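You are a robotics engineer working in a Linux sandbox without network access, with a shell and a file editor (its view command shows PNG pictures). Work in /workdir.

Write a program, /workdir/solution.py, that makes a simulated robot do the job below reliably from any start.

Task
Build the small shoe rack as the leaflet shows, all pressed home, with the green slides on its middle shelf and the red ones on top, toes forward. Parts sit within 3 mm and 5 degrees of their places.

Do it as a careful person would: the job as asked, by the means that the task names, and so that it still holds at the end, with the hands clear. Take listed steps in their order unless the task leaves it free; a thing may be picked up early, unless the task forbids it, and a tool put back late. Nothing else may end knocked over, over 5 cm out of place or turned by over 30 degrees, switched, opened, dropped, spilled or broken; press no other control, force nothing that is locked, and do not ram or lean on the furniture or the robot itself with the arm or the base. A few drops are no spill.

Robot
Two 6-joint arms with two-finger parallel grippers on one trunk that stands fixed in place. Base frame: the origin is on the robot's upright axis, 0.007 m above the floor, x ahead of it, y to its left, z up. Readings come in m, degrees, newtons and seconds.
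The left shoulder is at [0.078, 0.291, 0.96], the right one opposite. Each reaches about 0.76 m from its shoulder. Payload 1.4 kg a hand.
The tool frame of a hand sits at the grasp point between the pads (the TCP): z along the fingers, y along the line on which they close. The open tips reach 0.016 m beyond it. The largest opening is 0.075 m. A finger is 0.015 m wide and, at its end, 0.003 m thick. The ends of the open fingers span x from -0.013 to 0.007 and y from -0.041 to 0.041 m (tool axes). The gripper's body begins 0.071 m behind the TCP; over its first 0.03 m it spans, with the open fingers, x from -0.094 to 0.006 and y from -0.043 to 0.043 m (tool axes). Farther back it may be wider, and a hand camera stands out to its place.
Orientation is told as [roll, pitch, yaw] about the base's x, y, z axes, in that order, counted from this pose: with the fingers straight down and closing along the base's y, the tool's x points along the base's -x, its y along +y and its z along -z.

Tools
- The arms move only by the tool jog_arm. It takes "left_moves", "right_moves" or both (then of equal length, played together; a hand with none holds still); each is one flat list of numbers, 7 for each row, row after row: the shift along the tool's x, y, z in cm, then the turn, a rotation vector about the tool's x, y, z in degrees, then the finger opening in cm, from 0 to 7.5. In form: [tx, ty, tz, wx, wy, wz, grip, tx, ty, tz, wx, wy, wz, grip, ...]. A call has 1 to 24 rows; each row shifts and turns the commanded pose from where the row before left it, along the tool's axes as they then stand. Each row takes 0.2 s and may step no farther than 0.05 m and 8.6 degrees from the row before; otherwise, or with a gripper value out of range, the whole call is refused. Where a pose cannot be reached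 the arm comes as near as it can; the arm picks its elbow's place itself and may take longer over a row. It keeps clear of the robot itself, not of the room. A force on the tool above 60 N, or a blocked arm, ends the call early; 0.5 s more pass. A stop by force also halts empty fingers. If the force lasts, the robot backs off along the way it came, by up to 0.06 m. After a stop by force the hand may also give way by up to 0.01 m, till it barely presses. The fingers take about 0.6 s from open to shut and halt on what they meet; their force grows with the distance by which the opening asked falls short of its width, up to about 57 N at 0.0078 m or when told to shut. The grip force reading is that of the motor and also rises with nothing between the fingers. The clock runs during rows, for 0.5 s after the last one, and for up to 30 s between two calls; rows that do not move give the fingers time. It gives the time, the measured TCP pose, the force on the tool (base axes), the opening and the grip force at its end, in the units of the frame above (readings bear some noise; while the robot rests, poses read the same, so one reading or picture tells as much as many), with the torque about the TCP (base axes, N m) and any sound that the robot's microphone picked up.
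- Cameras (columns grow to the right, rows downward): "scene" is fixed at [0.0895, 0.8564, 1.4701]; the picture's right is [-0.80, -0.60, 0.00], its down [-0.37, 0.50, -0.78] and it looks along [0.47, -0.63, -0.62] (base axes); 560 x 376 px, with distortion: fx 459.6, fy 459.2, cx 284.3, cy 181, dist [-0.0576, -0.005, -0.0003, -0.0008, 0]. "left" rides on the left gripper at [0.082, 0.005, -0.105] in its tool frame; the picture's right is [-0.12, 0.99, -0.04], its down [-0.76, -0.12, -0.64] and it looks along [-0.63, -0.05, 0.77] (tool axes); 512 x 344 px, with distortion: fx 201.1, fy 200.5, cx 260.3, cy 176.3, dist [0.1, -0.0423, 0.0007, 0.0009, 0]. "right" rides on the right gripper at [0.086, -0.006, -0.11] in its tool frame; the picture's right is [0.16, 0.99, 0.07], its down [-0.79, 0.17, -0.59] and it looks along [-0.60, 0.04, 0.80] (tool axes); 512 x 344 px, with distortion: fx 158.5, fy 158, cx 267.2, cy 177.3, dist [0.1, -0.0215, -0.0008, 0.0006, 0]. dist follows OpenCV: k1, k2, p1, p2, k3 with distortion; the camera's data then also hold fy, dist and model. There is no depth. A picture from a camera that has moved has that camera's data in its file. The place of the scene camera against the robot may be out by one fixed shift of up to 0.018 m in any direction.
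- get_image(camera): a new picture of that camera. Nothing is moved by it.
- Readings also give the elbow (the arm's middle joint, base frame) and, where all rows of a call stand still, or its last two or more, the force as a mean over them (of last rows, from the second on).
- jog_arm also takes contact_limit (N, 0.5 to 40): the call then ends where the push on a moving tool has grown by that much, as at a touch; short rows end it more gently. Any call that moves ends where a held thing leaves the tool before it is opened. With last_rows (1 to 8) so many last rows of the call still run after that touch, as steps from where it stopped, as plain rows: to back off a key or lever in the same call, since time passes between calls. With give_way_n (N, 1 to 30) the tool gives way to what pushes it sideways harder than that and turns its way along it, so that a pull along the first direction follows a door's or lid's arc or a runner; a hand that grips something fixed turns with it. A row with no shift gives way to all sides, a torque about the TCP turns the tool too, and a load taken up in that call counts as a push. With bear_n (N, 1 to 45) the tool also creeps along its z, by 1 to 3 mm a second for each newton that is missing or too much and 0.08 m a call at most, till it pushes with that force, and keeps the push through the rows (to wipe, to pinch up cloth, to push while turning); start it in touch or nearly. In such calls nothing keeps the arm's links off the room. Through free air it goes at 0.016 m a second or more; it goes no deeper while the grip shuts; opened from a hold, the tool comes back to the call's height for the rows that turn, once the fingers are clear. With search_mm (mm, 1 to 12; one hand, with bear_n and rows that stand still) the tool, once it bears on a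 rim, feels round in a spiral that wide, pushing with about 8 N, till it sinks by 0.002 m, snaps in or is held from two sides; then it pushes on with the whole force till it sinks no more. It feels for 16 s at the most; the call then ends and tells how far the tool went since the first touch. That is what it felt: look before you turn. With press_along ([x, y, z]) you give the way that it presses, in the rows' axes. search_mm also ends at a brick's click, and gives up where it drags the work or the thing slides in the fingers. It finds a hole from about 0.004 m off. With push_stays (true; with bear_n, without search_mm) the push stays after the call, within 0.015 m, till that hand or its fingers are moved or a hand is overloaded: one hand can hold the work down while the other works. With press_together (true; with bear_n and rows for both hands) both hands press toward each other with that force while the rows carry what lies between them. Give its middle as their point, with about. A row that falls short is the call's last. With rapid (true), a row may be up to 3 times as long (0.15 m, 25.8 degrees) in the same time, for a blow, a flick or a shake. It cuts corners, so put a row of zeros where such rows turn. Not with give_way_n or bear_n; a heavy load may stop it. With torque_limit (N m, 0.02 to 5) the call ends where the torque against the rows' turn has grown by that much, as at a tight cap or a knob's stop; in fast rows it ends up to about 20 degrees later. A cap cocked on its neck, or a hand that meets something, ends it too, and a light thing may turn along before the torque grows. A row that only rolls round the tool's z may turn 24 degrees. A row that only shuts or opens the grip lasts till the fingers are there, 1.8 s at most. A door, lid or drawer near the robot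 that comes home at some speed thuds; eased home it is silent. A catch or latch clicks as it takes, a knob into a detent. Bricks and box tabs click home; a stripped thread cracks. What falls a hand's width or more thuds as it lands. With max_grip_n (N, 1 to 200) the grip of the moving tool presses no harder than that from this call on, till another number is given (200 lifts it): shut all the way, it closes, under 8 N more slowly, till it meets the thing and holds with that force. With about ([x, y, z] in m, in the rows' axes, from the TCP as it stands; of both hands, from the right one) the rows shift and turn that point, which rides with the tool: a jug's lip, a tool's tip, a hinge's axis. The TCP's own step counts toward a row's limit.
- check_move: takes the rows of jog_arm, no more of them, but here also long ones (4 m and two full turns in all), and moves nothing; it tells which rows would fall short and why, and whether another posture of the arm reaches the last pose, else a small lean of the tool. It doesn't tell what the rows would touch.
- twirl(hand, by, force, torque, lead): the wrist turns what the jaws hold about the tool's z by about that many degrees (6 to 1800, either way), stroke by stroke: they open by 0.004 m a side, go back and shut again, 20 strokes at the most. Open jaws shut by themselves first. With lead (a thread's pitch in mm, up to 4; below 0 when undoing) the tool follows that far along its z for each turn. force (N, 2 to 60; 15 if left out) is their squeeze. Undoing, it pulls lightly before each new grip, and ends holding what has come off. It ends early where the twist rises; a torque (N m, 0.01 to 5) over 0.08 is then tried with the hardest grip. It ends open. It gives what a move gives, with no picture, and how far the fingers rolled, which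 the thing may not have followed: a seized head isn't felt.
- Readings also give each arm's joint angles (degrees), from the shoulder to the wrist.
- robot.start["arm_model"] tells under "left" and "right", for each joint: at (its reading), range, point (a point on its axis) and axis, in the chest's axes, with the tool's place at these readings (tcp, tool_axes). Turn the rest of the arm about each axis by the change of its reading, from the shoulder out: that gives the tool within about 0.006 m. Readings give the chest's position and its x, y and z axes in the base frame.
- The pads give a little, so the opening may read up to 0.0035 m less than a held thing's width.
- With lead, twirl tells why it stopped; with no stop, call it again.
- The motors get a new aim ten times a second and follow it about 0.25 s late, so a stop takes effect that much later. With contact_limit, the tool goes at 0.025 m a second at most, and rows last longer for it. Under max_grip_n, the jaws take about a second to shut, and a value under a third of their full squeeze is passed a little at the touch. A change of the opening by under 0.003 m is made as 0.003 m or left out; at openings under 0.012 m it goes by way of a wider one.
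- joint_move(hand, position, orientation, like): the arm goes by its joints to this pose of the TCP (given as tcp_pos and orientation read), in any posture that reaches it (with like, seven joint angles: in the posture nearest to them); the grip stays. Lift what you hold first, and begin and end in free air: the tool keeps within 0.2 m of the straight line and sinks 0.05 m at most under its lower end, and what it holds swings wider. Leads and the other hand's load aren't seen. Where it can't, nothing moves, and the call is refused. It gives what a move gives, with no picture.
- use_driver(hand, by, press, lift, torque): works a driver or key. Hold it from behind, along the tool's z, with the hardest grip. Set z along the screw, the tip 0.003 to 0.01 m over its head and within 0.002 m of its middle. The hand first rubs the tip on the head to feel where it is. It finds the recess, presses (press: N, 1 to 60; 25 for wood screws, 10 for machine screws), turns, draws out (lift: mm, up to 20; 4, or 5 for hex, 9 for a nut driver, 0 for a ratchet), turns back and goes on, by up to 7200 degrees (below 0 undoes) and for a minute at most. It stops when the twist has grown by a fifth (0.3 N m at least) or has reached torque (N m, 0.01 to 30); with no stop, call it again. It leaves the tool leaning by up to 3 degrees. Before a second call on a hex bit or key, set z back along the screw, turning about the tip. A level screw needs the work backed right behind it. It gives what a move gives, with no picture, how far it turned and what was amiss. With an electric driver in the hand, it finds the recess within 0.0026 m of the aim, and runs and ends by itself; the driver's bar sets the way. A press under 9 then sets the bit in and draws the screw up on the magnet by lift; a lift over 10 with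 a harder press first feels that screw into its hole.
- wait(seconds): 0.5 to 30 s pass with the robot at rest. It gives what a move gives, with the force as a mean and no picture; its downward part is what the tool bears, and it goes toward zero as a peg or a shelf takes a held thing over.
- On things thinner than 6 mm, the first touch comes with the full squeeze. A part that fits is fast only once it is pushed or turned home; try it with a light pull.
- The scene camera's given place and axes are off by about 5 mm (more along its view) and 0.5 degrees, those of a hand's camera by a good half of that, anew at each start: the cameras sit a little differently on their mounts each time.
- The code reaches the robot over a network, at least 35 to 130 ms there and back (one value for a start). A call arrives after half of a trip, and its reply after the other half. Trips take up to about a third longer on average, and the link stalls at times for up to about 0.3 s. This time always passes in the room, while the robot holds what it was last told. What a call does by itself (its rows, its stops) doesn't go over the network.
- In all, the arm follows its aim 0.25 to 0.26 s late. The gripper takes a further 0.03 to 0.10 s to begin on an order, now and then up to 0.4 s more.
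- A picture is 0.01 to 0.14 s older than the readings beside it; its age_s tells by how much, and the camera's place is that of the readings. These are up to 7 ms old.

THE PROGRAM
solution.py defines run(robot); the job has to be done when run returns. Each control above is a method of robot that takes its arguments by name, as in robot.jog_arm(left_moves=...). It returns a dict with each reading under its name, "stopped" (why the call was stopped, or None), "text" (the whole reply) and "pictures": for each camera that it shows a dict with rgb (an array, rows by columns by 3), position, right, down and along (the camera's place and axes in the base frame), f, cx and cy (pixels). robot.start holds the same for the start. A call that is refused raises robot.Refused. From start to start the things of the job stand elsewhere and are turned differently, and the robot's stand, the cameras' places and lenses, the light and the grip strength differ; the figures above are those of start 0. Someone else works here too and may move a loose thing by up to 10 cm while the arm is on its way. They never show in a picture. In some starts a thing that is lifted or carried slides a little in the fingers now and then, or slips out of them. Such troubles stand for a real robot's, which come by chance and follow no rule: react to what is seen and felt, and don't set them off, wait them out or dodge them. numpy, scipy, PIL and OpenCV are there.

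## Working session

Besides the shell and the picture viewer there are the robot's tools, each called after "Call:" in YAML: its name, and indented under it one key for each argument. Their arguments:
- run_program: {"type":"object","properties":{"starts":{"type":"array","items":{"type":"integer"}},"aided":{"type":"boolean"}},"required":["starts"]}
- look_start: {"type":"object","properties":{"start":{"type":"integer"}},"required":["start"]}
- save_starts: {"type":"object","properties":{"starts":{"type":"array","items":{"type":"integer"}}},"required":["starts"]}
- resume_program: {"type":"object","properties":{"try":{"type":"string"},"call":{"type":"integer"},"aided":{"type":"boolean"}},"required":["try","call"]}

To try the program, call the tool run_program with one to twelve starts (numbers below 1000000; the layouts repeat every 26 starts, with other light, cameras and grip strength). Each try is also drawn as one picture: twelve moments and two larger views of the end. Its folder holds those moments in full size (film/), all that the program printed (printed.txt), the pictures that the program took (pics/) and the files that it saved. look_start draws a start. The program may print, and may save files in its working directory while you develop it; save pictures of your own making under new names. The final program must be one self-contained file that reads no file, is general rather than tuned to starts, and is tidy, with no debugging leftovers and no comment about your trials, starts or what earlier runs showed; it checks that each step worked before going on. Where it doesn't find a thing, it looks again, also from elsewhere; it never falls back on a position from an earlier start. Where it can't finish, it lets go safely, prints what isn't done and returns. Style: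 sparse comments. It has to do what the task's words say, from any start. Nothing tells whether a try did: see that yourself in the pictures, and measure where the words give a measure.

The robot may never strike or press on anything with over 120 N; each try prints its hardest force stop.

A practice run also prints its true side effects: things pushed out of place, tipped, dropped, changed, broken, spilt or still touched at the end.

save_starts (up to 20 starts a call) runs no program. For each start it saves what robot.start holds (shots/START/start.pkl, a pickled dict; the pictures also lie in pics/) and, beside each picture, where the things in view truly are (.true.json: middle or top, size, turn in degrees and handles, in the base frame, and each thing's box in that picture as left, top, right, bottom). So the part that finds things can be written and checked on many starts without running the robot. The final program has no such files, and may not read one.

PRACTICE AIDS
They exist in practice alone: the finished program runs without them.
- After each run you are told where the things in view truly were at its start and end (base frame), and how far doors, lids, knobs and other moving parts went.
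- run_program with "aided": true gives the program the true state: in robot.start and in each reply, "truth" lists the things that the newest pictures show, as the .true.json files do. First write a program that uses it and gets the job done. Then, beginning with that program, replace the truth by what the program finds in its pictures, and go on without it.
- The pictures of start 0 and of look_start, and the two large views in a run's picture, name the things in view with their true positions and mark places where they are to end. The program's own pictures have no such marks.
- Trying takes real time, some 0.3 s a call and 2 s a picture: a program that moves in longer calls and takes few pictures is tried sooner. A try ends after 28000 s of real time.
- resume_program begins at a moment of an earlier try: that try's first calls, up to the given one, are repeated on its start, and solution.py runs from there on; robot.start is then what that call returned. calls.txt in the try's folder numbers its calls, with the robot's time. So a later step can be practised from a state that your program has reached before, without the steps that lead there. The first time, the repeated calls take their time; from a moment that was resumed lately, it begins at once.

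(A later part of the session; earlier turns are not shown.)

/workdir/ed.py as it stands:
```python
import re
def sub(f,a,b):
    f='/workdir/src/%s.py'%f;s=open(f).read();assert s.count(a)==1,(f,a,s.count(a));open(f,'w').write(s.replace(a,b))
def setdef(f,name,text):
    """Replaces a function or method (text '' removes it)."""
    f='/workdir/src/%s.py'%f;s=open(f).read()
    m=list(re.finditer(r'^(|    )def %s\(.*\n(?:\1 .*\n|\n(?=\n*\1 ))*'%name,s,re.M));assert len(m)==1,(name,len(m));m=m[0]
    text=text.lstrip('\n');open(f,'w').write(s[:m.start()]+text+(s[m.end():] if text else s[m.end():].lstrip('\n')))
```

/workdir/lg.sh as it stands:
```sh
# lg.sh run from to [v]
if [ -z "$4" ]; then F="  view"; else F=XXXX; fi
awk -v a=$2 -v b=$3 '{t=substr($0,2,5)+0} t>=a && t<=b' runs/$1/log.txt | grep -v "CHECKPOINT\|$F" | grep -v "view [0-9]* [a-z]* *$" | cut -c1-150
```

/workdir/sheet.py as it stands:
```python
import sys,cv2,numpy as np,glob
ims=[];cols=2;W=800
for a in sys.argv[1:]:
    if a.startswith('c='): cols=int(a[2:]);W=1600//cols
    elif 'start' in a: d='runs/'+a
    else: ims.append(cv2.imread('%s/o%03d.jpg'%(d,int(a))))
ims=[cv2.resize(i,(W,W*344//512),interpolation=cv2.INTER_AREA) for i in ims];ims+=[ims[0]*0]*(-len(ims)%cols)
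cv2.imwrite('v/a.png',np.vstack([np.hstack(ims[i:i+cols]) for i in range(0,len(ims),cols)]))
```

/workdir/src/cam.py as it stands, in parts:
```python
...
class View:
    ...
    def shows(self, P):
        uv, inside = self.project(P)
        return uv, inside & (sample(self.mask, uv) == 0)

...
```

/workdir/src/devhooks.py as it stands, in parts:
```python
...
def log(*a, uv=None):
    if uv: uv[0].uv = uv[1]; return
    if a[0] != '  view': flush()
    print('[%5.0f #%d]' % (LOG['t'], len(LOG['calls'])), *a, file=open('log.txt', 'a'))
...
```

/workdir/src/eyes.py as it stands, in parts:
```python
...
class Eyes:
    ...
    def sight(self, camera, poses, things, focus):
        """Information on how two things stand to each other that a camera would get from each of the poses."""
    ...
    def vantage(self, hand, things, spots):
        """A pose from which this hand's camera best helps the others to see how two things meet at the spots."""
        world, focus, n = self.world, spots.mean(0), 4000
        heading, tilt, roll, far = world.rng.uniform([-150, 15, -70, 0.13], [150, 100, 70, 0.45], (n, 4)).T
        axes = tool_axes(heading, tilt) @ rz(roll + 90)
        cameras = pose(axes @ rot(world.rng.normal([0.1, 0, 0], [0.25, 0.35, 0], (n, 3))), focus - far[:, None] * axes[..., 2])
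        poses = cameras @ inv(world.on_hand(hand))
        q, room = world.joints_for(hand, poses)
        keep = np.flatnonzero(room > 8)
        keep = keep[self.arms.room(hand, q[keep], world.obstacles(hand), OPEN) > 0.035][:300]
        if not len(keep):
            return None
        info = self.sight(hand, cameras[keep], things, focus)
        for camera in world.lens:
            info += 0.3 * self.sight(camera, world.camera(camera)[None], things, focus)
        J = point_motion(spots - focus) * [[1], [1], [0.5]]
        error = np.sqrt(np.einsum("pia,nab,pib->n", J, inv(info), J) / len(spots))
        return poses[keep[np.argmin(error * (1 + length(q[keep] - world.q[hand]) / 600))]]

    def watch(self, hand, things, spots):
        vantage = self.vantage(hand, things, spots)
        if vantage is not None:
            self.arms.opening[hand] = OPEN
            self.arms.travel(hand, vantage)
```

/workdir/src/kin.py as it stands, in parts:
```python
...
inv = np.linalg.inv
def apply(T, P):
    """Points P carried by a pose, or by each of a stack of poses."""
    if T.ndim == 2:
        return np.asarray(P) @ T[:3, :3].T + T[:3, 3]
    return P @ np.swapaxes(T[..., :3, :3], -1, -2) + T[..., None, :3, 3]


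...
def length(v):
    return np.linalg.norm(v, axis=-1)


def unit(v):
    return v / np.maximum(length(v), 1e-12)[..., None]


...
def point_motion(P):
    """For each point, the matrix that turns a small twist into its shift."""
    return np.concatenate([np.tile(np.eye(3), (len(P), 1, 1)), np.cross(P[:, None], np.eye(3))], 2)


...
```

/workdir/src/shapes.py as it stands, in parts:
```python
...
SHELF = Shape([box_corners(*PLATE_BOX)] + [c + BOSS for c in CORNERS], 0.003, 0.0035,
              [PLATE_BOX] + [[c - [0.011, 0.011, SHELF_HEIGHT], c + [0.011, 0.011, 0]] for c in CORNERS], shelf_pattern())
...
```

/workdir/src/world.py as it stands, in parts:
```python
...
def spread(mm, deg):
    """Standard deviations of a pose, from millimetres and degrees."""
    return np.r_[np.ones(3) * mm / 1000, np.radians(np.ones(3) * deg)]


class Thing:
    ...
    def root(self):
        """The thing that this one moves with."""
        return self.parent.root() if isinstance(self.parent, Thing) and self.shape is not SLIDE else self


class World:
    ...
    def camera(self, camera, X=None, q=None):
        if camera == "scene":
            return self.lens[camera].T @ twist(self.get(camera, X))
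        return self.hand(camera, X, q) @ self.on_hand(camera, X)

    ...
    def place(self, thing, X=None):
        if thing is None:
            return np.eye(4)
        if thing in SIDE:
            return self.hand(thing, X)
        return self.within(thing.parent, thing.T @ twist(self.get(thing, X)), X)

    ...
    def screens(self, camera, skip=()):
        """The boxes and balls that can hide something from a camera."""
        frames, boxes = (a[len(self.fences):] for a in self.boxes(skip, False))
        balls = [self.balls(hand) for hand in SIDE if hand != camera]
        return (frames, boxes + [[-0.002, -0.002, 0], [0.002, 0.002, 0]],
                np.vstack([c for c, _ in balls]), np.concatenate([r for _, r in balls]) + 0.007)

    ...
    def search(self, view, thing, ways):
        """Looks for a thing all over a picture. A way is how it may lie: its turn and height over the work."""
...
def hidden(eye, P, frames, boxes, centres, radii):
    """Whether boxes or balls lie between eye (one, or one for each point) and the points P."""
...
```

Call:
run_program:
  starts: [176,186,187,188,189,190,191,192,193,194]
  aided: true

```text
start 176: the program ran to its end; ended at 1205 s after 891 calls; force stops 0; side effects: none; picture: runs/049_start176/film.png
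truly, at the start (base frame, m): small blue shelf middle [0.581, -0.169, 0.775], turned -88.0 degrees; small green slide middle [0.382, 0.212, 0.785], turned 17.0 degrees; small green slide middle [0.448, -0.533, 0.785], turned -160.0 degrees; small red slide middle [0.574, 0.198, 0.785], turned 5.0 degrees; small red slide middle [0.622, -0.565, 0.785], turned -147.0 degrees; small cream shelf middle [0.524, -0.407, 0.775], turned 179.0 degrees; small pink shelf middle [0.527, 0.081, 0.775], turned 1.0 degrees; short tube middle [0.388, -0.045, 0.829], turned 25.0 degrees; short tube middle [0.436, -0.046, 0.829], turned 56.0 degrees; short tube middle [0.386, -0.114, 0.829], turned 133.0 degrees; short tube middle [0.433, -0.116, 0.829], turned -89.0 degrees; short tube middle [0.383, -0.184, 0.829], turned -116.0 degrees; short tube middle [0.431, -0.185, 0.829], turned 137.0 degrees; short tube middle [0.381, -0.253, 0.829], turned 57.0 degrees; short tube middle [0.428, -0.255, 0.829], turned 47.0 degrees; tube block middle [0.408, -0.15, 0.773], turned -92.0 degrees
truly, at the end (base frame, m): small blue shelf middle [0.571, -0.176, 0.775], turned -88.0 degrees; small green slide middle [0.574, -0.232, 0.944], turned -178.0 degrees; small green slide middle [0.57, -0.121, 0.944], turned -178.0 degrees; small red slide middle [0.569, -0.119, 1.073], turned -178.0 degrees; small red slide middle [0.575, -0.231, 1.073], turned -177.0 degrees; small cream shelf middle [0.571, -0.176, 0.904], turned -88.0 degrees; small pink shelf middle [0.571, -0.176, 1.033], turned -88.0 degrees; short tube middle [0.504, -0.042, 0.97], turned 14.0 degrees; short tube middle [0.514, -0.315, 0.97], turned 75.0 degrees; short tube middle [0.628, -0.037, 0.97], turned 45.0 degrees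; short tube middle [0.504, -0.042, 0.841], turned -127.0 degrees; short tube middle [0.514, -0.315, 0.841], turned 141.0 degrees; short tube middle [0.628, -0.038, 0.841], turned 61.0 degrees; tube block middle [0.411, -0.149, 0.773], turned -92.0 degrees; rack board middle [0.524, -0.171, 0.755], turned -88.0 degrees
DONE
['a pose is out of reach', 'the red slide lies off its place']
cpu 153 MB 416

start 186: the program ran to its end; ended at 1360 s after 1007 calls; force stops 0; side effects: none; picture: runs/049_start186/film.png
truly, at the start (base frame, m): small blue shelf middle [0.597, 0.027, 0.772], turned -93.0 degrees; small green slide middle [0.497, 0.421, 0.782], turned 20.0 degrees; small green slide middle [0.583, -0.37, 0.782], turned -26.0 degrees; small red slide middle [0.436, -0.361, 0.782], turned -15.0 degrees; small red slide middle [0.668, 0.406, 0.782], turned -171.0 degrees; small cream shelf middle [0.533, -0.21, 0.772], turned -3.0 degrees; small pink shelf middle [0.592, 0.272, 0.772], turned -176.0 degrees; short tube middle [0.45, -0.081, 0.827], turned -48.0 degrees; short tube middle [0.402, -0.076, 0.827], turned 36.0 degrees; short tube middle [0.456, -0.011, 0.827], turned 125.0 degrees; short tube middle [0.408, -0.006, 0.827], turned -21.0 degrees; short tube middle [0.463, 0.059, 0.827], turned 8.0 degrees; short tube middle [0.415, 0.063, 0.827], turned -116.0 degrees; short tube middle [0.47, 0.129, 0.827], turned 24.0 degrees; short tube middle [0.422, 0.133, 0.827], turned -103.0 degrees
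truly, at the end (base frame, m): small blue shelf middle [0.595, 0.025, 0.772], turned -93.0 degrees; small green slide middle [0.599, 0.081, 0.943], turned 178.0 degrees; small green slide middle [0.591, -0.031, 0.943], turned 177.0 degrees; small red slide middle [0.597, 0.081, 1.074], turned 178.0 degrees; small red slide middle [0.593, -0.03, 1.074], turned 178.0 degrees; small cream shelf middle [0.595, 0.025, 0.903], turned 87.0 degrees; small pink shelf middle [0.595, 0.025, 1.033], turned 87.0 degrees; short tube middle [0.651, -0.116, 0.839], turned -150.0 degrees; short tube middle [0.665, 0.16, 0.839], turned 70.0 degrees; short tube middle [0.525, -0.11, 0.839], turned 98.0 degrees; short tube middle [0.651, -0.116, 0.969], turned -48.0 degrees; short tube middle [0.539, 0.166, 0.839], turned 54.0 degrees; short tube middle [0.525, -0.11, 0.969], turned 172.0 degrees; short tube middle [0.539, 0.166, 0.969], turned 87.0 degrees; short tube middle [0.665, 0.16, 0.969], turned -99.0 degrees
DONE
['a move ended early: stopped in row 5 (right hand):', 'the green slide lies off its place', 'the red slide lies off its place', 'the red slide lies off its place']
cpu 175 MB 423

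start 187: the program ran to its end; ended at 1244 s after 946 calls; force stops 0; side effects: none; picture: runs/049_start187/film.png
truly, at the start (base frame, m): small blue shelf middle [0.532, -0.069, 0.764], turned -99.0 degrees; small green slide middle [0.44, -0.453, 0.774], turned 144.0 degrees; small green slide middle [0.631, 0.295, 0.774], turned -22.0 degrees; small red slide middle [0.293, -0.4, 0.774], turned 167.0 degrees; small red slide middle [0.484, 0.34, 0.774], turned 159.0 degrees; small cream shelf middle [0.478, 0.205, 0.759], turned -13.0 degrees; small pink shelf middle [0.408, -0.297, 0.764], turned -15.0 degrees; short tube middle [0.356, -0.139, 0.818], turned -152.0 degrees; short tube middle [0.31, -0.126, 0.818], turned 9.0 degrees; short tube middle [0.375, -0.072, 0.818], turned -153.0 degrees; short tube middle [0.329, -0.059, 0.818], turned 166.0 degrees; short tube middle [0.393, -0.005, 0.818], turned 10.0 degrees; short tube middle [0.347, 0.008, 0.818], turned -73.0 degrees; short tube middle [0.411, 0.062, 0.818], turned -91.0 degrees; short tube middle [0.365, 0.075, 0.818], turned 107.0 degrees; tube block middle [0.361, -0.032, 0.762], turned 75.0 degrees
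truly, at the end (base frame, m): small blue shelf middle [0.532, -0.067, 0.764], turned -99.0 degrees; small green slide middle [0.541, -0.011, 0.933], turned 170.0 degrees; small green slide middle [0.524, -0.122, 0.933], turned 172.0 degrees; small red slide middle [0.541, -0.012, 1.062], turned 172.0 degrees; small red slide middle [0.523, -0.122, 1.062], turned 174.0 degrees; small cream shelf middle [0.532, -0.067, 0.893], turned -99.0 degrees; small pink shelf middle [0.532, -0.067, 1.022], turned 81.0 degrees; short tube middle [0.492, 0.077, 0.959], turned -116.0 degrees; short tube middle [0.45, -0.193, 0.959], turned -75.0 degrees; short tube middle [0.573, -0.212, 0.959], turned 154.0 degrees; short tube middle [0.45, -0.193, 0.83], turned 128.0 degrees; short tube middle [0.492, 0.077, 0.83], turned 30.0 degrees; short tube middle [0.615, 0.058, 0.959], turned -52.0 degrees; short tube middle [0.573, -0.212, 0.83], turned -175.0 degrees; short tube middle [0.615, 0.058, 0.83], turned 158.0 degrees; tube block middle [0.366, -0.031, 0.762], turned 74.0 degrees
DONE
['the green slide lies off its place', 'a move ended early: stopped in row 9 (left hand): ', "the red slide isn't seen where it should be", "the red slide isn't seen where it should be", 'the red slide lies off its place']
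cpu 188 MB 399

start 188: the program ran to its end; ended at 1042 s after 776 calls; force stops 0; side effects: none; picture: runs/049_start188/film.png
truly, at the start (base frame, m): small blue shelf middle [0.426, 0.019, 0.775], turned 80.0 degrees; small green slide middle [0.366, 0.446, 0.784], turned -17.0 degrees; small green slide middle [0.388, -0.333, 0.784], turned -7.0 degrees; small red slide middle [0.522, 0.411, 0.784], turned 174.0 degrees; small red slide middle [0.221, -0.331, 0.784], turned 171.0 degrees; small cream shelf middle [0.364, 0.323, 0.77], turned 171.0 degrees; small pink shelf middle [0.348, -0.21, 0.775], turned 173.0 degrees; short tube middle [0.274, -0.046, 0.826], turned -25.0 degrees; short tube middle [0.231, -0.031, 0.826], turned -79.0 degrees; short tube middle [0.295, 0.018, 0.826], turned -58.0 degrees; short tube middle [0.252, 0.032, 0.826], turned -132.0 degrees; short tube middle [0.316, 0.081, 0.826], turned 110.0 degrees; short tube middle [0.273, 0.095, 0.826], turned 48.0 degrees; short tube middle [0.338, 0.144, 0.826], turned 86.0 degrees; short tube middle [0.294, 0.159, 0.826], turned 83.0 degrees; tube block middle [0.284, 0.057, 0.773], turned 72.0 degrees
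truly, at the end (base frame, m): small blue shelf middle [0.422, 0.019, 0.775], turned 81.0 degrees; small green slide middle [0.413, -0.032, 0.937], turned 171.0 degrees; small green slide middle [0.43, 0.073, 0.937], turned 171.0 degrees; small red slide middle [0.415, -0.035, 1.061], turned 171.0 degrees; small red slide middle [0.43, 0.072, 1.061], turned 170.0 degrees; small cream shelf middle [0.422, 0.019, 0.899], turned 81.0 degrees; small pink shelf middle [0.422, 0.019, 1.023], turned -99.0 degrees; short tube middle [0.385, 0.159, 0.962], turned 60.0 degrees; short tube middle [0.342, -0.1, 0.962], turned -129.0 degrees; short tube middle [0.46, -0.12, 0.962], turned -80.0 degrees; short tube middle [0.342, -0.1, 0.838], turned 161.0 degrees; short tube middle [0.385, 0.159, 0.838], turned 59.0 degrees; short tube middle [0.503, 0.139, 0.962], turned 132.0 degrees; short tube middle [0.46, -0.12, 0.838], turned -25.0 degrees; short tube middle [0.503, 0.139, 0.838], turned 167.0 degrees
DONE
['the green slide lies off its place']
cpu 151 MB 429

start 189: the program ran to its end; ended at 1081 s after 819 calls; force stops 0; side effects: none; picture: runs/049_start189/film.png
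truly, at the start (base frame, m): small blue shelf middle [0.552, -0.068, 0.767], turned -71.0 degrees; small green slide middle [0.426, -0.48, 0.776], turned 39.0 degrees; small green slide middle [0.539, 0.322, 0.776], turned 20.0 degrees; small red slide middle [0.379, 0.284, 0.776], turned 171.0 degrees; small red slide middle [0.726, -0.424, 0.776], turned 4.0 degrees; small cream shelf middle [0.472, 0.172, 0.767], turned -163.0 degrees; small pink shelf middle [0.524, -0.311, 0.767], turned -161.0 degrees; short tube middle [0.415, -0.195, 0.817], turned -93.0 degrees; short tube middle [0.371, -0.2, 0.817], turned -144.0 degrees; short tube middle [0.408, -0.131, 0.817], turned -152.0 degrees; short tube middle [0.364, -0.135, 0.817], turned -7.0 degrees; short tube middle [0.402, -0.066, 0.817], turned 72.0 degrees; short tube middle [0.357, -0.071, 0.817], turned -176.0 degrees; short tube middle [0.395, -0.002, 0.817], turned 161.0 degrees; short tube middle [0.351, -0.006, 0.817], turned 52.0 degrees; tube block middle [0.383, -0.101, 0.765], turned 96.0 degrees
truly, at the end (base frame, m): small blue shelf middle [0.549, -0.073, 0.767], turned -71.0 degrees; small green slide middle [0.531, -0.024, 0.924], turned -160.0 degrees; small green slide middle [0.566, -0.122, 0.924], turned -160.0 degrees; small red slide middle [0.53, -0.023, 1.045], turned -160.0 degrees; small red slide middle [0.566, -0.122, 1.045], turned -161.0 degrees; small cream shelf middle [0.549, -0.073, 0.887], turned 109.0 degrees; small pink shelf middle [0.549, -0.073, 1.007], turned -70.0 degrees; short tube middle [0.452, 0.028, 0.949], turned -109.0 degrees; short tube middle [0.536, -0.213, 0.949], turned 141.0 degrees; short tube middle [0.561, 0.066, 0.949], turned -138.0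 degrees; short tube middle [0.452, 0.028, 0.828], turned -9.0 degrees; short tube middle [0.536, -0.213, 0.828], turned 101.0 degrees; short tube middle [0.646, -0.174, 0.949], turned 168.0 degrees; short tube middle [0.646, -0.174, 0.828], turned 84.0 degrees; short tube middle [0.561, 0.066, 0.828], turned 126.0 degrees; tube block middle [0.387, -0.098, 0.765], turned 96.0 degrees
DONE
['a pose is out of reach']
cpu 149 MB 428

start 190: the program ran to its end; ended at 1070 s after 868 calls; force stops 0; side effects: none; picture: runs/049_start190/film.png
truly, at the start (base frame, m): small blue shelf middle [0.487, -0.007, 0.773], turned -110.0 degrees; small green slide middle [0.414, -0.359, 0.783], turned 169.0 degrees; small green slide middle [0.63, 0.378, 0.783], turned -152.0 degrees; small red slide middle [0.276, -0.337, 0.783], turned 143.0 degrees; small red slide middle [0.442, 0.423, 0.783], turned 172.0 degrees; small cream shelf middle [0.394, -0.234, 0.773], turned -14.0 degrees; small pink shelf middle [0.473, 0.272, 0.773], turned 166.0 degrees; short tube middle [0.344, -0.04, 0.825], turned 144.0 degrees; short tube middle [0.299, -0.03, 0.825], turned -85.0 degrees; short tube middle [0.358, 0.025, 0.825], turned 127.0 degrees; short tube middle [0.313, 0.035, 0.825], turned -105.0 degrees; short tube middle [0.372, 0.091, 0.825], turned 32.0 degrees; short tube middle [0.327, 0.1, 0.825], turned 140.0 degrees; short tube middle [0.386, 0.156, 0.825], turned 168.0 degrees; short tube middle [0.341, 0.166, 0.825], turned 29.0 degrees; tube block middle [0.342, 0.063, 0.771], turned 78.0 degrees
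truly, at the end (base frame, m): small blue shelf middle [0.483, -0.01, 0.773], turned -111.0 degrees; small green slide middle [0.464, -0.059, 0.936], turned 159.0 degrees; small green slide middle [0.502, 0.04, 0.936], turned 158.0 degrees; small red slide middle [0.462, -0.059, 1.06], turned 160.0 degrees; small red slide middle [0.502, 0.04, 1.06], turned 159.0 degrees; small cream shelf middle [0.483, -0.01, 0.897], turned 69.0 degrees; small pink shelf middle [0.483, -0.01, 1.022], turned 69.0 degrees; short tube middle [0.586, 0.091, 0.837], turned -90.0 degrees; short tube middle [0.38, -0.112, 0.837], turned -19.0 degrees; short tube middle [0.492, -0.155, 0.837], turned 103.0 degrees; short tube middle [0.474, 0.134, 0.837], turned -175.0 degrees; short tube middle [0.491, -0.155, 0.961], turned -22.0 degrees; short tube middle [0.586, 0.091, 0.961], turned -168.0 degrees; short tube middle [0.379, -0.111, 0.961], turned 159.0 degrees; short tube middle [0.475, 0.134, 0.961], turned 94.0 degrees
DONE
['the green slide lies off its place', "the pink shelf didn't get to its place"]
cpu 132 MB 458

start 191: the program ran to its end; ended at 1043 s after 806 calls; force stops 0; side effects: none; picture: runs/049_start191/film.png
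truly, at the start (base frame, m): small blue shelf middle [0.478, 0.017, 0.761], turned -105.0 degrees; small green slide middle [0.238, -0.347, 0.771], turned 133.0 degrees; small green slide middle [0.383, -0.369, 0.771], turned 161.0 degrees; small red slide middle [0.482, 0.422, 0.771], turned 6.0 degrees; small red slide middle [0.618, 0.381, 0.771], turned 0.0 degrees; small cream shelf middle [0.374, -0.221, 0.761], turned 164.0 degrees; small pink shelf middle [0.504, 0.277, 0.761], turned 165.0 degrees; short tube middle [0.32, -0.043, 0.817], turned -52.0 degrees; short tube middle [0.274, -0.027, 0.817], turned 52.0 degrees; short tube middle [0.344, 0.025, 0.817], turned -85.0 degrees; short tube middle [0.298, 0.042, 0.817], turned 17.0 degrees; short tube middle [0.368, 0.094, 0.817], turned 12.0 degrees; short tube middle [0.322, 0.11, 0.817], turned 173.0 degrees; short tube middle [0.392, 0.162, 0.817], turned -160.0 degrees; short tube middle [0.345, 0.178, 0.817], turned 145.0 degrees; tube block middle [0.333, 0.068, 0.759], turned 71.0 degrees
truly, at the end (base frame, m): small blue shelf middle [0.476, 0.018, 0.761], turned -105.0 degrees; small green slide middle [0.461, -0.038, 0.937], turned 166.0 degrees; small green slide middle [0.49, 0.074, 0.937], turned 166.0 degrees; small red slide middle [0.49, 0.074, 1.072], turned 166.0 degrees; small red slide middle [0.461, -0.039, 1.072], turned 166.0 degrees; small cream shelf middle [0.476, 0.018, 0.895], turned -105.0 degrees; small pink shelf middle [0.476, 0.018, 1.03], turned 75.0 degrees; short tube middle [0.575, 0.139, 0.83], turned 58.0 degrees; short tube middle [0.377, -0.104, 0.83], turned 101.0 degrees; short tube middle [0.503, -0.137, 0.83], turned 145.0 degrees; short tube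 middle [0.449, 0.172, 0.83], turned -23.0 degrees; short tube middle [0.503, -0.137, 0.964], turned -43.0 degrees; short tube middle [0.575, 0.139, 0.964], turned -108.0 degrees; short tube middle [0.377, -0.104, 0.964], turned 115.0 degrees; short tube middle [0.449, 0.172, 0.964], turned -136.0 degrees
DONE
["the red slide isn't seen where it should be"]
cpu 150 MB 414

start 192: the program ran to its end; ended at 1058 s after 812 calls; force stops 0; side effects: none; picture: runs/049_start192/film.png
truly, at the start (base frame, m): small blue shelf middle [0.468, 0.098, 0.774], turned -85.0 degrees; small green slide middle [0.499, -0.275, 0.784], turned -175.0 degrees; small green slide middle [0.454, 0.47, 0.784], turned -155.0 degrees; small red slide middle [0.303, -0.326, 0.784], turned 33.0 degrees; small red slide middle [0.213, 0.483, 0.784], turned 88.0 degrees; small cream shelf middle [0.399, 0.325, 0.774], turned -175.0 degrees; small pink shelf middle [0.441, -0.164, 0.774], turned -173.0 degrees; short tube middle [0.342, -0.021, 0.828], turned 21.0 degrees; short tube middle [0.294, -0.024, 0.828], turned 21.0 degrees; short tube middle [0.338, 0.048, 0.828], turned -86.0 degrees; short tube middle [0.291, 0.046, 0.828], turned 67.0 degrees; short tube middle [0.335, 0.118, 0.828], turned 107.0 degrees; short tube middle [0.287, 0.116, 0.828], turned -39.0 degrees; short tube middle [0.331, 0.188, 0.828], turned 170.0 degrees; short tube middle [0.283, 0.185, 0.828], turned -171.0 degrees; tube block middle [0.313, 0.082, 0.772], turned 93.0 degrees
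truly, at the end (base frame, m): small blue shelf middle [0.468, 0.098, 0.774], turned -85.0 degrees; small green slide middle [0.464, 0.155, 0.944], turned -175.0 degrees; small green slide middle [0.472, 0.043, 0.944], turned -175.0 degrees; small red slide middle [0.473, 0.041, 1.074], turned -175.0 degrees; small red slide middle [0.463, 0.153, 1.074], turned -175.0 degrees; small cream shelf middle [0.468, 0.098, 0.904], turned 95.0 degrees; small pink shelf middle [0.468, 0.098, 1.034], turned -85.0 degrees; short tube middle [0.417, -0.044, 0.97], turned -22.0 degrees; short tube middle [0.394, 0.23, 0.97], turned 128.0 degrees; short tube middle [0.519, 0.24, 0.97], turned -10.0 degrees; short tube middle [0.542, -0.034, 0.97], turned 83.0 degrees; short tube middle [0.417, -0.044, 0.84], turned 155.0 degrees; short tube middle [0.394, 0.23, 0.84], turned -68.0 degrees; short tube middle [0.542, -0.034, 0.84], turned -112.0 degrees; short tube middle [0.519, 0.24, 0.84], turned -65.0 degrees
DONE
["the green slide isn't seen where it should be", 'the green slide lies off its place']
cpu 160 MB 426

start 193: the program ran to its end; ended at 957 s after 726 calls; force stops 0; side effects: none; picture: runs/049_start193/film.png
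truly, at the start (base frame, m): small blue shelf middle [0.473, 0.004, 0.766], turned -92.0 degrees; small green slide middle [0.37, 0.43, 0.776], turned -173.0 degrees; small green slide middle [0.514, 0.412, 0.776], turned 6.0 degrees; small red slide middle [0.286, -0.363, 0.776], turned -8.0 degrees; small red slide middle [0.52, -0.381, 0.776], turned 3.0 degrees; small cream shelf middle [0.429, 0.285, 0.766], turned 175.0 degrees; small pink shelf middle [0.378, -0.234, 0.766], turned 180.0 degrees; short tube middle [0.298, -0.066, 0.82], turned -98.0 degrees; short tube middle [0.252, -0.054, 0.82], turned 123.0 degrees; short tube middle [0.315, 0.001, 0.82], turned 134.0 degrees; short tube middle [0.269, 0.013, 0.82], turned -48.0 degrees; short tube middle [0.332, 0.068, 0.82], turned 84.0 degrees; short tube middle [0.286, 0.08, 0.82], turned 126.0 degrees; short tube middle [0.349, 0.135, 0.82], turned -159.0 degrees; short tube middle [0.303, 0.147, 0.82], turned 28.0 degrees; tube block middle [0.301, 0.04, 0.764], turned 76.0 degrees
truly, at the end (base frame, m): small blue shelf middle [0.474, 0.003, 0.766], turned -92.0 degrees; small green slide middle [0.476, 0.059, 0.934], turned 179.0 degrees; small green slide middle [0.473, -0.054, 0.934], turned 178.0 degrees; small red slide middle [0.473, -0.052, 1.063], turned 178.0 degrees; small red slide middle [0.476, 0.058, 1.063], turned 178.0 degrees; small cream shelf middle [0.474, 0.003, 0.895], turned 89.0 degrees; small pink shelf middle [0.474, 0.003, 1.023], turned -92.0 degrees; short tube middle [0.415, 0.141, 0.96], turned 6.0 degrees; short tube middle [0.408, -0.131, 0.96], turned 76.0 degrees; short tube middle [0.533, -0.135, 0.96], turned 103.0 degrees; short tube middle [0.408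, -0.131, 0.832], turned -82.0 degrees; short tube middle [0.416, 0.141, 0.832], turned 52.0 degrees; short tube middle [0.54, 0.138, 0.96], turned -131.0 degrees; short tube middle [0.532, -0.135, 0.832], turned -177.0 degrees; short tube middle [0.54, 0.138, 0.832], turned 116.0 degrees; tube block middle [0.302, 0.041, 0.764], turned 75.0 degrees
DONE
[]
cpu 139 MB 452

start 194: the program ran to its end; ended at 1177 s after 936 calls; force stops 0; side effects: none; picture: runs/049_start194/film.png
truly, at the start (base frame, m): small blue shelf middle [0.505, -0.05, 0.774], turned -76.0 degrees; small green slide middle [0.634, -0.411, 0.784], turned 55.0 degrees; small green slide middle [0.482, -0.449, 0.784], turned 34.0 degrees; small red slide middle [0.431, 0.323, 0.784], turned -170.0 degrees; small red slide middle [0.258, 0.293, 0.784], turned -157.0 degrees; small cream shelf middle [0.392, 0.182, 0.774], turned 14.0 degrees; small pink shelf middle [0.454, -0.314, 0.768], turned -163.0 degrees; short tube middle [0.417, -0.184, 0.83], turned 152.0 degrees; short tube middle [0.37, -0.2, 0.83], turned 111.0 degrees; short tube middle [0.394, -0.115, 0.83], turned 26.0 degrees; short tube middle [0.347, -0.132, 0.83], turned -2.0 degrees; short tube middle [0.37, -0.047, 0.83], turned 22.0 degrees; short tube middle [0.323, -0.063, 0.83], turned 29.0 degrees; short tube middle [0.346, 0.022, 0.83], turned 3.0 degrees; short tube middle [0.299, 0.006, 0.83], turned -32.0 degrees; tube block middle [0.358, -0.089, 0.772], turned 109.0 degrees
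truly, at the end (base frame, m): small blue shelf middle [0.5, -0.058, 0.774], turned -76.0 degrees; small green slide middle [0.513, -0.114, 0.95], turned -167.0 degrees; small green slide middle [0.485, -0.002, 0.95], turned -166.0 degrees; small red slide middle [0.486, 0.0, 1.085], turned -166.0 degrees; small red slide middle [0.514, -0.115, 1.085], turned -166.0 degrees; small cream shelf middle [0.5, -0.058, 0.909], turned -76.0 degrees; small pink shelf middle [0.5, -0.058, 1.044], turned -76.0 degrees; short tube middle [0.47, -0.212, 0.978], turned 147.0 degrees; short tube middle [0.597, -0.182, 0.978], turned 76.0 degrees; short tube middle [0.529, 0.096, 0.978], turned 50.0 degrees; short tube middle [0.403, 0.065, 0.978], turned 7.0 degrees; short tube middle [0.471, -0.213, 0.843], turned 2.0 degrees; short tube middle [0.402, 0.065, 0.843], turned 54.0 degrees; short tube middle [0.597, -0.181, 0.843], turned -107.0 degrees; short tube middle [0.529, 0.096, 0.843], turned 97.0 degrees; tube block middle [0.361, -0.089, 0.772], turned 109.0 degrees
DONE
['the green slide lies off its place']
cpu 161 MB 587
```

```bash
cd /workdir && python t39.py 049 | tail -14; for s in 176 189; do grep -v "view\|CHECK" runs/049_start$s/log.txt | grep -B6 "TROUBLE a pose" | cut -c1-150; done; grep -v "view\|CHECK" runs/049_start190/log.txt | grep -B42 "TROUBLE the pink" | cut -c1-150; grep -c "way out" runs/049*/log.txt | grep -v ":0"; grep "after pressing" runs/049*/log.txt
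```

```text
049_start186 1.009  1.1  0.3 -0 | -1.1 -0.3  1 | -0.8  1.5  1 |  0.9 -0.5  1
049_start188 0.958  1.0  1.3  0 |  1.3  0.3  0 | -1.5 -1.3  0 |  1.2 -0.6 -1
049_start190 0.961  0.1  1.7  0 |  0.3  0.1 -1 |  2.0  1.0  1 |  0.3  0.1  0
049_start191 1.041  0.5  0.8  1 |  0.7 -0.1  1 |  0.3 -0.2  1 |  0.7 -0.1  1
049_start192 1.004  0.7  1.1  0 | -0.8  0.9  0 | -0.2 -1.0  0 |  0.3 -1.0  0
049_start193 0.995 -0.6 -1.5 -0 | -0.5  0.1  1 | -0.5  0.5 -0 | -0.5 -0.9 -0
1 -1 [0.48 0.61 0.12] [0.56 1.04 0.33]
1 1 [-0.03  0.16  0.28] [0.86 0.4  0.6 ]
0 -1 [-0.12  0.06  0.45] [1.09 1.   0.51]
0 1 [ 0.47 -0.51  0.12] [0.53 0.39 0.55]
[1.3 1.3 1.3 1.4 1.6 1.6 1.7 1.7 2.  2.2] 24
[ 1046 #775] seen [-1.1  1.   6.4] [-1.1  1.1  6.4] [3.  0.9 1.1] aim [-0.9  1.1]
[ 1049 #778] seen [ 0.2  1.2 -0.4] [ 0.3  0.6 -0.7] [3.  1.5 0.8] aim [-0.9  1.1]
[ 1049 #778] > release right pink shelf0
[ 1054 #784] slide off [-0.3 -1.1 -0.1] [0.02 0.07 0.28]
[ 1054 #784] STEP 15 a red slide
[ 1063 #785] > take right red slide6 tilt 49
[ 1069 #788] TROUBLE a pose is out of reach
[  896 #686] seen [-0.6  0.4  3.7] [-0.6  0.6  4. ] [2.7 1.9 0.3] aim [0. 0.]
[  898 #689] seen [-0.8  0.1 -0.1] [-0.9  0.3 -0. ] [1.9 1.5 2. ] aim [0. 0.]
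[  898 #689] > release right pink shelf2
[  903 #695] slide off [ 0.5 -1.1 -0.3] [ 0.18 -0.06  0.67]
[  903 #695] STEP 15 a red slide
[  911 #696] > take right red slide7 tilt 49
[  917 #702] TROUBLE a pose is out of reach
[  730 #578] grip miss [2.  1.5 0.4] [-0.1   0.1   0.06] nudge 0.0 40.0
[  734 #580] width 0.0182 0.018181093142343247
[  734 #580] > release left
[  744 #587] slip [-0.1  0.4  0.1] [ 0.25 -0.12  0.44]
[  747 #590] slip [-0.1  0.4 -0.4] [0.25 0.03 0.43]
[  750 #593] slip [-0.1  0.4 -0.7] [0.39 0.02 0.5 ]
[  750 #593] > watch left  
[  758 #601] seen [ 0.2 -1.5  3. ] [ 0.1 -1.4  5. ] [ 0.2 -1.4  3.2] [ 0.1 -1.4  5.2] [-0.8  0.9  0.3] aim [0. 0.]
[  761 #604] seen [ 0.7 -1.5  1.7] [-0.1 -1.2  3.6] [ 0.9 -1.2  1.8] [ 0.1 -0.9  3.7] [ 0.4 -0.7  0.8] aim [0. 0.]
[  764 #607] seen [ 0.1 -1.3  2. ] [ 0.1 -1.4  2.6] [ 0.1 -1.4  2.3] [ 0.1 -1.4  2.9] [-0.2 -1.6 -0.1] aim [0. 0.]
[  767 #610] seen [-0.3  0.3  3.5] [-0.2  0.2  3.2] [-0.3  0.2  3.8] [-0.2  0.1  3.6] [ 0.4 -0.1  0.2] aim [0. 0.]
[  769 #613] seen [ 0.4 -1.6 -1. ] [-0.3 -1.3 -1.1] [ 0.5 -1.3 -2.1] [-0.2 -1.  -2.2] [ 0.5 -0.5  2.1] aim [0. 0.]
[  769 #613] landed beside
[  772 #616] seen [-0.5  1.2  1.8] [0.  1.  3.1] [-0.6  1.   1.5] [-0.1  0.7  2.8] [ 0.2 -0.1  0.3] aim [-0.2  1.7]
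[  775 #619] seen [-0.4  1.1  2. ] [0.3 0.8 2.1] [-0.5  0.7  0.2] [0.2 0.5 0.3] [-0.2 -0.2  3.3] aim [-0.2  1.7]
[  777 #622] seen [0.  0.3 3.6] [-0.1  0.4  4.1] [ 0.1  0.3 -0.4] [-0.   0.4  0.1] [0.9 0.9 6.3] aim [-0.2  1.7]
[  779 #625] seen [0.4 0.5 5.9] [0.1 0.6 6.1] [ 0.6  0.5 -0.4] [ 0.3  0.6 -0.2] [-0.9 -0.2  9.1] aim [-0.2  1.7]
[  779 #625] landed beside
[  787 #633] seen [0.2 2.2 7.2] [1.1 1.9 6.3] [0.1 1.8 6.9] [0.9 1.5 6.1] [ 0.2 -0.4 -0.1] aim [0.8 0.3]
[  790 #636] seen [-0.4  1.3  2.3] [0.6 0.9 2.9] [-0.6  0.8  2.9] [0.4 0.4 3.4] [-0.5 -0.7  0.7] aim [0.8 0.3]
[  793 #639] seen [0.7 1.6 5.3] [1.8 1.1 2.3] [0.5 1.1 5.3] [1.6 0.6 2.3] [0.2 0.2 0. ] aim [0.8 0.3]
[  796 #642] seen [ 1.3 -0.2  1.8] [ 1.2 -0.2  1.2] [ 1.3 -0.2  1.7] [ 1.2 -0.1  1.2] [ 0.5 -0.2  0.5] aim [0.8 0.3]
[  798 #645] seen [ 1.2 -0.5  2.1] [ 1.5 -0.6  2. ] [ 1.2 -0.6 -0. ] [ 1.4 -0.7 -0.1] [0.3 0.  3.7] aim [0.8 0.3]
[  800 #648] seen [ 1.8 -1.4  3.3] [ 1.3 -1.2  2.6] [ 2.  -1.2 -0.3] [ 1.4 -1.  -1. ] [-1.3 -1.4  4.6] aim [0.8 0.3]
[  800 #648] landed beside
[  804 #651] seen [-0.2  0.7  1.7] [-0.2  0.7  2.9] [-0.2  0.7  2.1] [-0.2  0.7  3.3] [-0.1 -0.1  0.6] aim [-1.   1.3]
[  806 #654] seen [ 0.3 -0.5  1.2] [-0.5 -0.1  1.8] [ 0.4 -0.1 -0.4] [-0.3  0.2  0.2] [-0.3 -0.7  4.1] aim [-1.   1.3]
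[  806 #654] landed beside
[  810 #657] seen [-2.   3.   0.3] [-1.4  2.8  1.9] [-2.1  2.8  0.6] [-1.5  2.5  2.2] [-0.2  0.4  0. ] aim [-0.6  2.2]
[  812 #658] > watch left  
[  819 #666] seen [-2.   3.5  4.5] [-1.3  3.3  5.1] [-2.1  3.2  4.8] [-1.4  2.9  5.3] [-1.1 -0.1  0. ] aim [-0.6  2.2]
[  823 #669] seen [-1.3  2.7  3.6] [-0.4  2.4  3.4] [-1.5  2.3  3.5] [-0.6  2.   3.3] [-0.7 -0.1 -0.3] aim [-0.6  2.2]
[  825 #672] seen [-0.7  2.2  2.1] [-0.3  2.1  1.3] [-0.7  2.   0.4] [-0.3  1.9 -0.4] [-0.7  0.6  3.2] aim [-0.6  2.2]
[  826 #675] seen [0.1 1.8 4.4] [-0.3  2.   3.7] [0.2 2.  0.2] [-0.2  2.1 -0.5] [-0.2  0.1  6.4] aim [-0.6  2.2]
[  829 #678] seen [-0.1  1.7  7. ] [-0.4  1.8  5.8] [0.1 1.8 0.5] [-0.2  1.9 -0.7] [-0.5 -0.9  9.4] aim [-0.6  2.2]
[  829 #678] landed beside
[  836 #686] seen [-2.7  2.5  7.7] [-1.2  1.9  7.2] [-3.   1.8  7.8] [-1.4  1.2  7.2] [ 0.4 -0.5  0.3] aim [-1.7  0.8]
[  839 #689] seen [-1.5  0.1  3.8] [-2.2  0.4  3.6] [-1.4  0.4  4. ] [-2.1  0.7  3.7] [ 0.4 -0.2  0.6] aim [-1.7  0.8]
[  842 #692] seen [-1.   0.1  1.8] [-1.7  0.4  1.5] [-0.8  0.4 -0. ] [-1.6  0.7 -0.3] [ 0.3 -0.2  3.4] aim [-1.7  0.8]
[  843 #695] seen [-0.9 -0.4  3.6] [-1.5 -0.1  3.8] [-0.7 -0.1 -0.8] [-1.3  0.1 -0.6] [-0.1  1.8  7.3] aim [-1.7  0.8]
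[  846 #698] seen [-0.8 -0.7  5.5] [-1.7 -0.4  5.8] [-0.5 -0.4 -1. ] [-1.4 -0.1 -0.6] [0.6 1.4 9.3] aim [-1.7  0.8]
[  846 #698] landed beside
[  848 #699] TROUBLE the pink shelf didn't get to its place
runs/049_start176/log.txt:1
runs/049_start176/log.txt:[  577 #430] after pressing [[-0.6  0.7  1.8]]
runs/049_start176/log.txt:[  602 #452] after pressing [[ 0.6 -0.8  2.4]]
```

```bash
cd /workdir; cat t39.py; grep -v "view\|CHECK" runs/049_start190/log.txt | grep -A14 "TROUBLE the pink" | cut -c1-150;  grep -v "view\|CHECK" runs/049_start176/log.txt | grep -B4 -A2 "way out" | cut -c1-150; bash lg.sh 049_start190 775 777 v
```

```text
import pickle,glob,numpy as np,sys
E=[]
for d in sorted(sum((glob.glob(f'runs/{r}_start*') for r in sys.argv[1:]),[])):
    if 'DONE' not in open(d+'/printed.txt').read(): continue
    got={}
    for f in sorted(glob.glob(d+'/v*.pkl'))[-6:]:
        T=pickle.load(open(f,'rb'))['truth']
        for nm in('blue shelf','pink shelf','green slide','red slide','short tube'):
            L=[t for t in T if nm in t['name']]
            if len(L)>=len(got.get(nm,[])) and L: got[nm]=L
    P=np.array([t['centre'] for t in got['short tube']])[:,:2]
    if len(P)<8: continue
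    c=P.mean(0);u,s,vt=np.linalg.svd(P-c);lat=vt[0]*np.sign(vt[0,1]);fw=vt[1]*-np.sign(vt[1,0])
    sz=np.abs((P-c)@lat).mean()/0.137
    out=[]
    for nm in('green slide','red slide'):
        for t in sorted(got[nm],key=lambda t:t['centre'][1]):
            p=np.array(t['centre'][:2])-c;e=[1000*p@fw,1000*(p@lat-np.sign(p@lat)*0.056*sz),(t['yaw']-np.degrees(np.arctan2(fw[1],fw[0]))+180)%360-180]
            out.append('%4.1f %4.1f %2.0f'%tuple(e));E.append([nm[0]=='g',np.sign(p@lat)]+e)
    print(d[5:],'%.3f'%sz,' | '.join(out))
E=np.array(E)
for g in(1,0):
    for s in(-1,1): e=E[(E[:,0]==g)&(E[:,1]==s),2:];print(g,s,e.mean(0).round(2),e.std(0).round(2))
print(np.sort(np.hypot(E[:,2],E[:,3]))[-10:].round(1),len(E))
[  848 #699] TROUBLE the pink shelf didn't get to its place
[  848 #699] > draw_back
[  859 #709] slip [ 0.1 -0.1  0.4] [-0.24 -0.32  0.01]
[  859 #709] > watch left  
[  868 #717] seen [-0.1  2.1  5.4] [1.3 1.5 6.5] [-0.4  1.5  5.4] [1.  0.9 6.5] [-0.1  0.2  1.1] aim [0. 0.]
[  872 #720] seen [-0.3  0.1  4.3] [ 0.1 -0.1  3.3] [-0.4 -0.1  4. ] [ 0.  -0.3  2.9] [0.2 0.5 1. ] aim [0. 0.]
[  874 #723] seen [ 0.1 -0.6 -3.2] [ 0.3 -0.7 -5.3] [ 0.  -0.7 -3.5] [ 0.2 -0.8 -5.6] [ 0.4 -0.2  0.8] aim [0. 0.]
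[  876 #726] seen [  0.2  -0.6 -11.4] [  1.1  -1.  -13. ] [  0.   -1.  -11.7] [  0.9  -1.4 -13.2] [0.3 0.9 0.2] aim [0. 0.]
[  876 #726] > release right
[  891 #731] push left 44.96499219141779 [0.003 0.    0.016]
[  900 #737] push miss [0.8 1.6 0.5] [0.07 0.15 0.07]
[  901 #738] push right 33.139402262264525 [0.003 0.    0.016]
[  912 #746] push miss [-1.1  1.4 -0.5] [-0.25 -0.11 -0.18]
[  918 #749] ROBOT None ['heard: snap']
[  923 #753] STEP 14 a red slide
[ 1054 #784] STEP 15 a red slide
[ 1063 #785] > take right red slide6 tilt 49
[ 1069 #788] TROUBLE a pose is out of reach
[ 1069 #788] > draw_back
[ 1072 #790] way out
[ 1089 #797] > take right red slide6 tilt 53
[ 1097 #806] grip miss [-1.3 -0.1  0.7] [ 0.27  0.12 -0.61] nudge 0.0 75.0
[  775 #619]   view 303 right bl1(273,0.78,0.8) cr2(161,0.77,0.3) pi0(49,0.71,0.2)
[  775 #619]   view 304 left pi0(511,0.96,0.3)
[  775 #619] seen [-0.4  1.1  2. ] [0.3 0.8 2.1] [-0.5  0.7  0.2] [0.2 0.5 0.3] [-0.2 -0.2  3.3] aim [-0.2  1.7]
[  777 #622]   view 305 right bl1(264,0.82,1.0) cr2(165,0.79,0.6) pi0(48,0.72,0.6)
[  777 #622]   view 306 left pi0(513,0.95,0.4)
[  777 #622] seen [0.  0.3 3.6] [-0.1  0.4  4.1] [ 0.1  0.3 -0.4] [-0.   0.4  0.1] [0.9 0.9 6.3] aim [-0.2  1.7]
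```

```bash
cd /workdir && bash lg.sh 049_start190 823 825 v;  bash lg.sh 049_start190 872 874 v; python sheet.py c=3 049_start190 305 306 $(bash lg.sh 049_start190 825 825 v | awk '/view/{print $5}') $(bash lg.sh 049_start190 872 872 v | awk '/view/{print $5}')
```

```text
[  823 #669]   view 335 right bl1(266,0.85,0.5) cr2(163,0.77,0.3) pi0(49,0.69,0.2)
[  823 #669]   view 336 left pi0(468,0.92,0.3)
[  823 #669] seen [-1.3  2.7  3.6] [-0.4  2.4  3.4] [-1.5  2.3  3.5] [-0.6  2.   3.3] [-0.7 -0.1 -0.3] aim [-0.6  2.2]
[  825 #672]   view 337 right bl1(287,0.85,0.3) cr2(159,0.76,0.4) pi0(51,0.72,0.4)
[  825 #672]   view 338 left pi0(488,0.94,0.4)
[  825 #672] seen [-0.7  2.2  2.1] [-0.3  2.1  1.3] [-0.7  2.   0.4] [-0.3  1.9 -0.4] [-0.7  0.6  3.2] aim [-0.6  2.2]
[  872 #720]   view 366 right bl1(238,0.84,0.2) cr2(174,0.82,0.5) pi0(50,0.70,0.1)
[  872 #720]   view 367 left bl1(148,0.97,0.2) cr2(142,0.88,0.3) pi0(346,0.97,0.3)
[  872 #720] seen [-0.3  0.1  4.3] [ 0.1 -0.1  3.3] [-0.4 -0.1  4. ] [ 0.  -0.3  2.9] [0.2 0.5 1. ] aim [0. 0.]
[  874 #723]   view 368 right bl1(286,0.81,1.3) cr2(165,0.80,0.3) pi0(43,0.65,0.1)
[  874 #723]   view 369 left bl1(160,0.94,0.5) cr2(113,0.82,0.3) pi0(379,0.98,0.4)
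[  874 #723] seen [ 0.1 -0.6 -3.2] [ 0.3 -0.7 -5.3] [ 0.  -0.7 -3.5] [ 0.2 -0.8 -5.6] [ 0.4 -0.2  0.8] aim [0. 0.]
```

View /workdir/v/a.png

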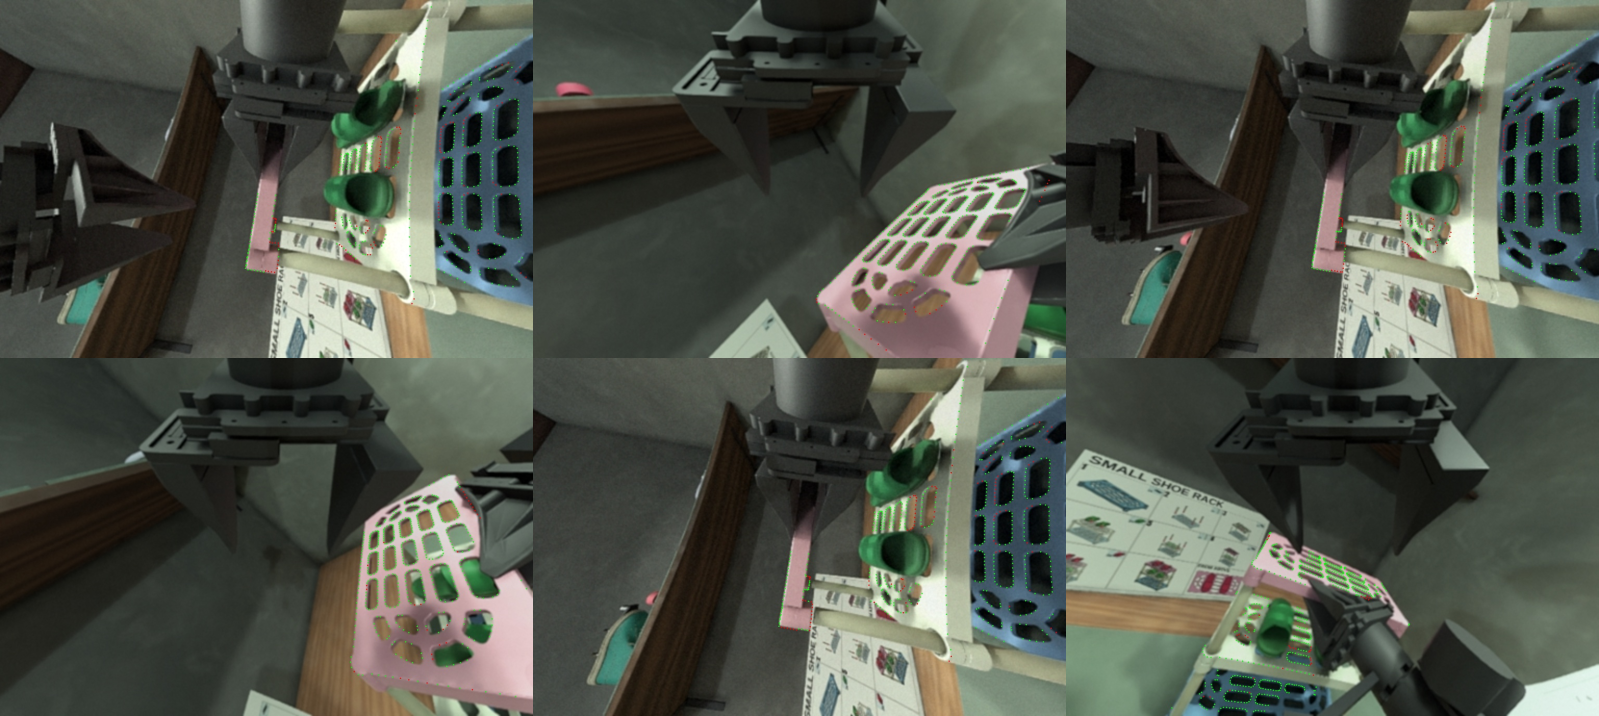

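```bash
cd /workdir && python - <<'E'
from ed import *
setdef('eyes','sight','''    def sight(self, camera, poses, thing, focus):
        """Information on a thing's pose about the focus that a camera would get from each of the poses."""
        world, lens = self.world, self.world.lens[camera]
        P = apply(world.place(thing), thing.shape.marks * world.size)
        ray = P - poses[:, None, :3, 3]
        eyes = np.repeat(poses[:, :3, 3], len(P), 0)
        shown = lens.shows(apply(inv(poses), P))[1]
        shown &= ~hidden(eyes, eyes + ray.reshape(-1, 3), *world.screens(camera, [thing])).reshape(shown.shape)
        weight = shown * (lens.f[0] / np.maximum(length(ray), 0.15) / 0.2) ** 2 / len(P)
        if thing.shape is SHELF:
            weight *= np.clip(-3 * unit(ray)[..., 2] - 0.5, 0.02, 1) ** 2
        weight *= np.clip(5 * shown.mean(1, keepdims=True) - 1.5, 0, 1)
        across = np.eye(3) - unit(ray)[..., None] * unit(ray)[..., None, :]
        J = point_motion(P - focus)
        return np.einsum("pia,np,npij,pjb->nab", J, weight, across, J, optimize=True)

    def insight(self, camera, poses, things, focus):
        """The same for how two things stand to each other; what a thing is fitted to tells about it, too."""
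        doubt = 0
        for thing in things:
            info = np.diag(spread(30, 3) ** -2) + self.sight(camera, poses, thing, focus)
            if thing.root() is not thing:
                info += 0.3 * self.sight(camera, poses, thing.root(), focus)
            doubt = doubt + inv(info)
        return inv(doubt)
''')
sub('eyes','info = self.sight(hand, cameras[keep], things, focus)','info = self.insight(hand, cameras[keep], things, focus)')
sub('eyes','info += 0.3 * self.sight(camera, world.camera(camera)[None], things, focus)','info += 0.3 * self.insight(camera, world.camera(camera)[None], things, focus)')
E
cat > t49.py <<'E'
import glob,re,sys,collections,numpy as np,pickle
S=collections.defaultdict(list);L=[]
for f in sorted(sum((glob.glob(f'runs/{r}_start*/log.txt') for r in sys.argv[1:]),[])):
    cur=None;last=0
    for l in open(f):
        if 'STEP' in l: step=l.split('STEP')[1].split(None,1)[1].strip()
        if '> watch' in l and 'check' not in step: cur=dict(step=step,h=l.split()[-1],n=0,saw=None,run=f.split('/')[1],view=last);L.append(cur)
        elif '> ' in l or 'TROUBLE' in l: cur=None
        m=re.search(r'view (\d+) (\w+)(.*)',l)
        if m: last=int(m[1])
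        if cur and m and m[2]==cur['h']: cur['now']=set(re.findall(r' (bl|cr|pi)\d',m[3]))
        if cur and ' seen ' in l:
            cur['n']+=1
            if cur['saw'] is None: cur['saw']=cur['now']
L=[c for c in L if c['n']]
for c in L:
    need={'the cream shelf':['bl'],'the pink shelf':['cr','bl'],'a tube on the blue shelf':['bl'],'a tube on the cream shelf':['cr','bl'],'a green slide':['cr','bl'],'a red slide':['pi','cr','bl']}[c['step']]
    S[c['step'],next((n for n in need if n in c['saw']),'none')].append(c['n'])
for k in sorted(S): print(k,len(S[k]),np.mean(S[k]).round(1),max(S[k]))
pickle.dump(L,open('/tmp/watch.pkl','wb'))
E
python t49.py 047 048 049
```

```text
('a green slide', 'bl') 2 4.0 5
('a green slide', 'cr') 66 3.5 7
('a red slide', 'cr') 5 2.6 3
('a red slide', 'none') 2 5.5 8
('a red slide', 'pi') 61 3.8 16
('a tube on the blue shelf', 'bl') 122 4.5 16
('a tube on the cream shelf', 'bl') 5 4.0 8
('a tube on the cream shelf', 'cr') 120 4.1 14
('the cream shelf', 'bl') 31 4.9 9
('the pink shelf', 'cr') 30 7.5 20
('the pink shelf', 'none') 5 11.2 20
```

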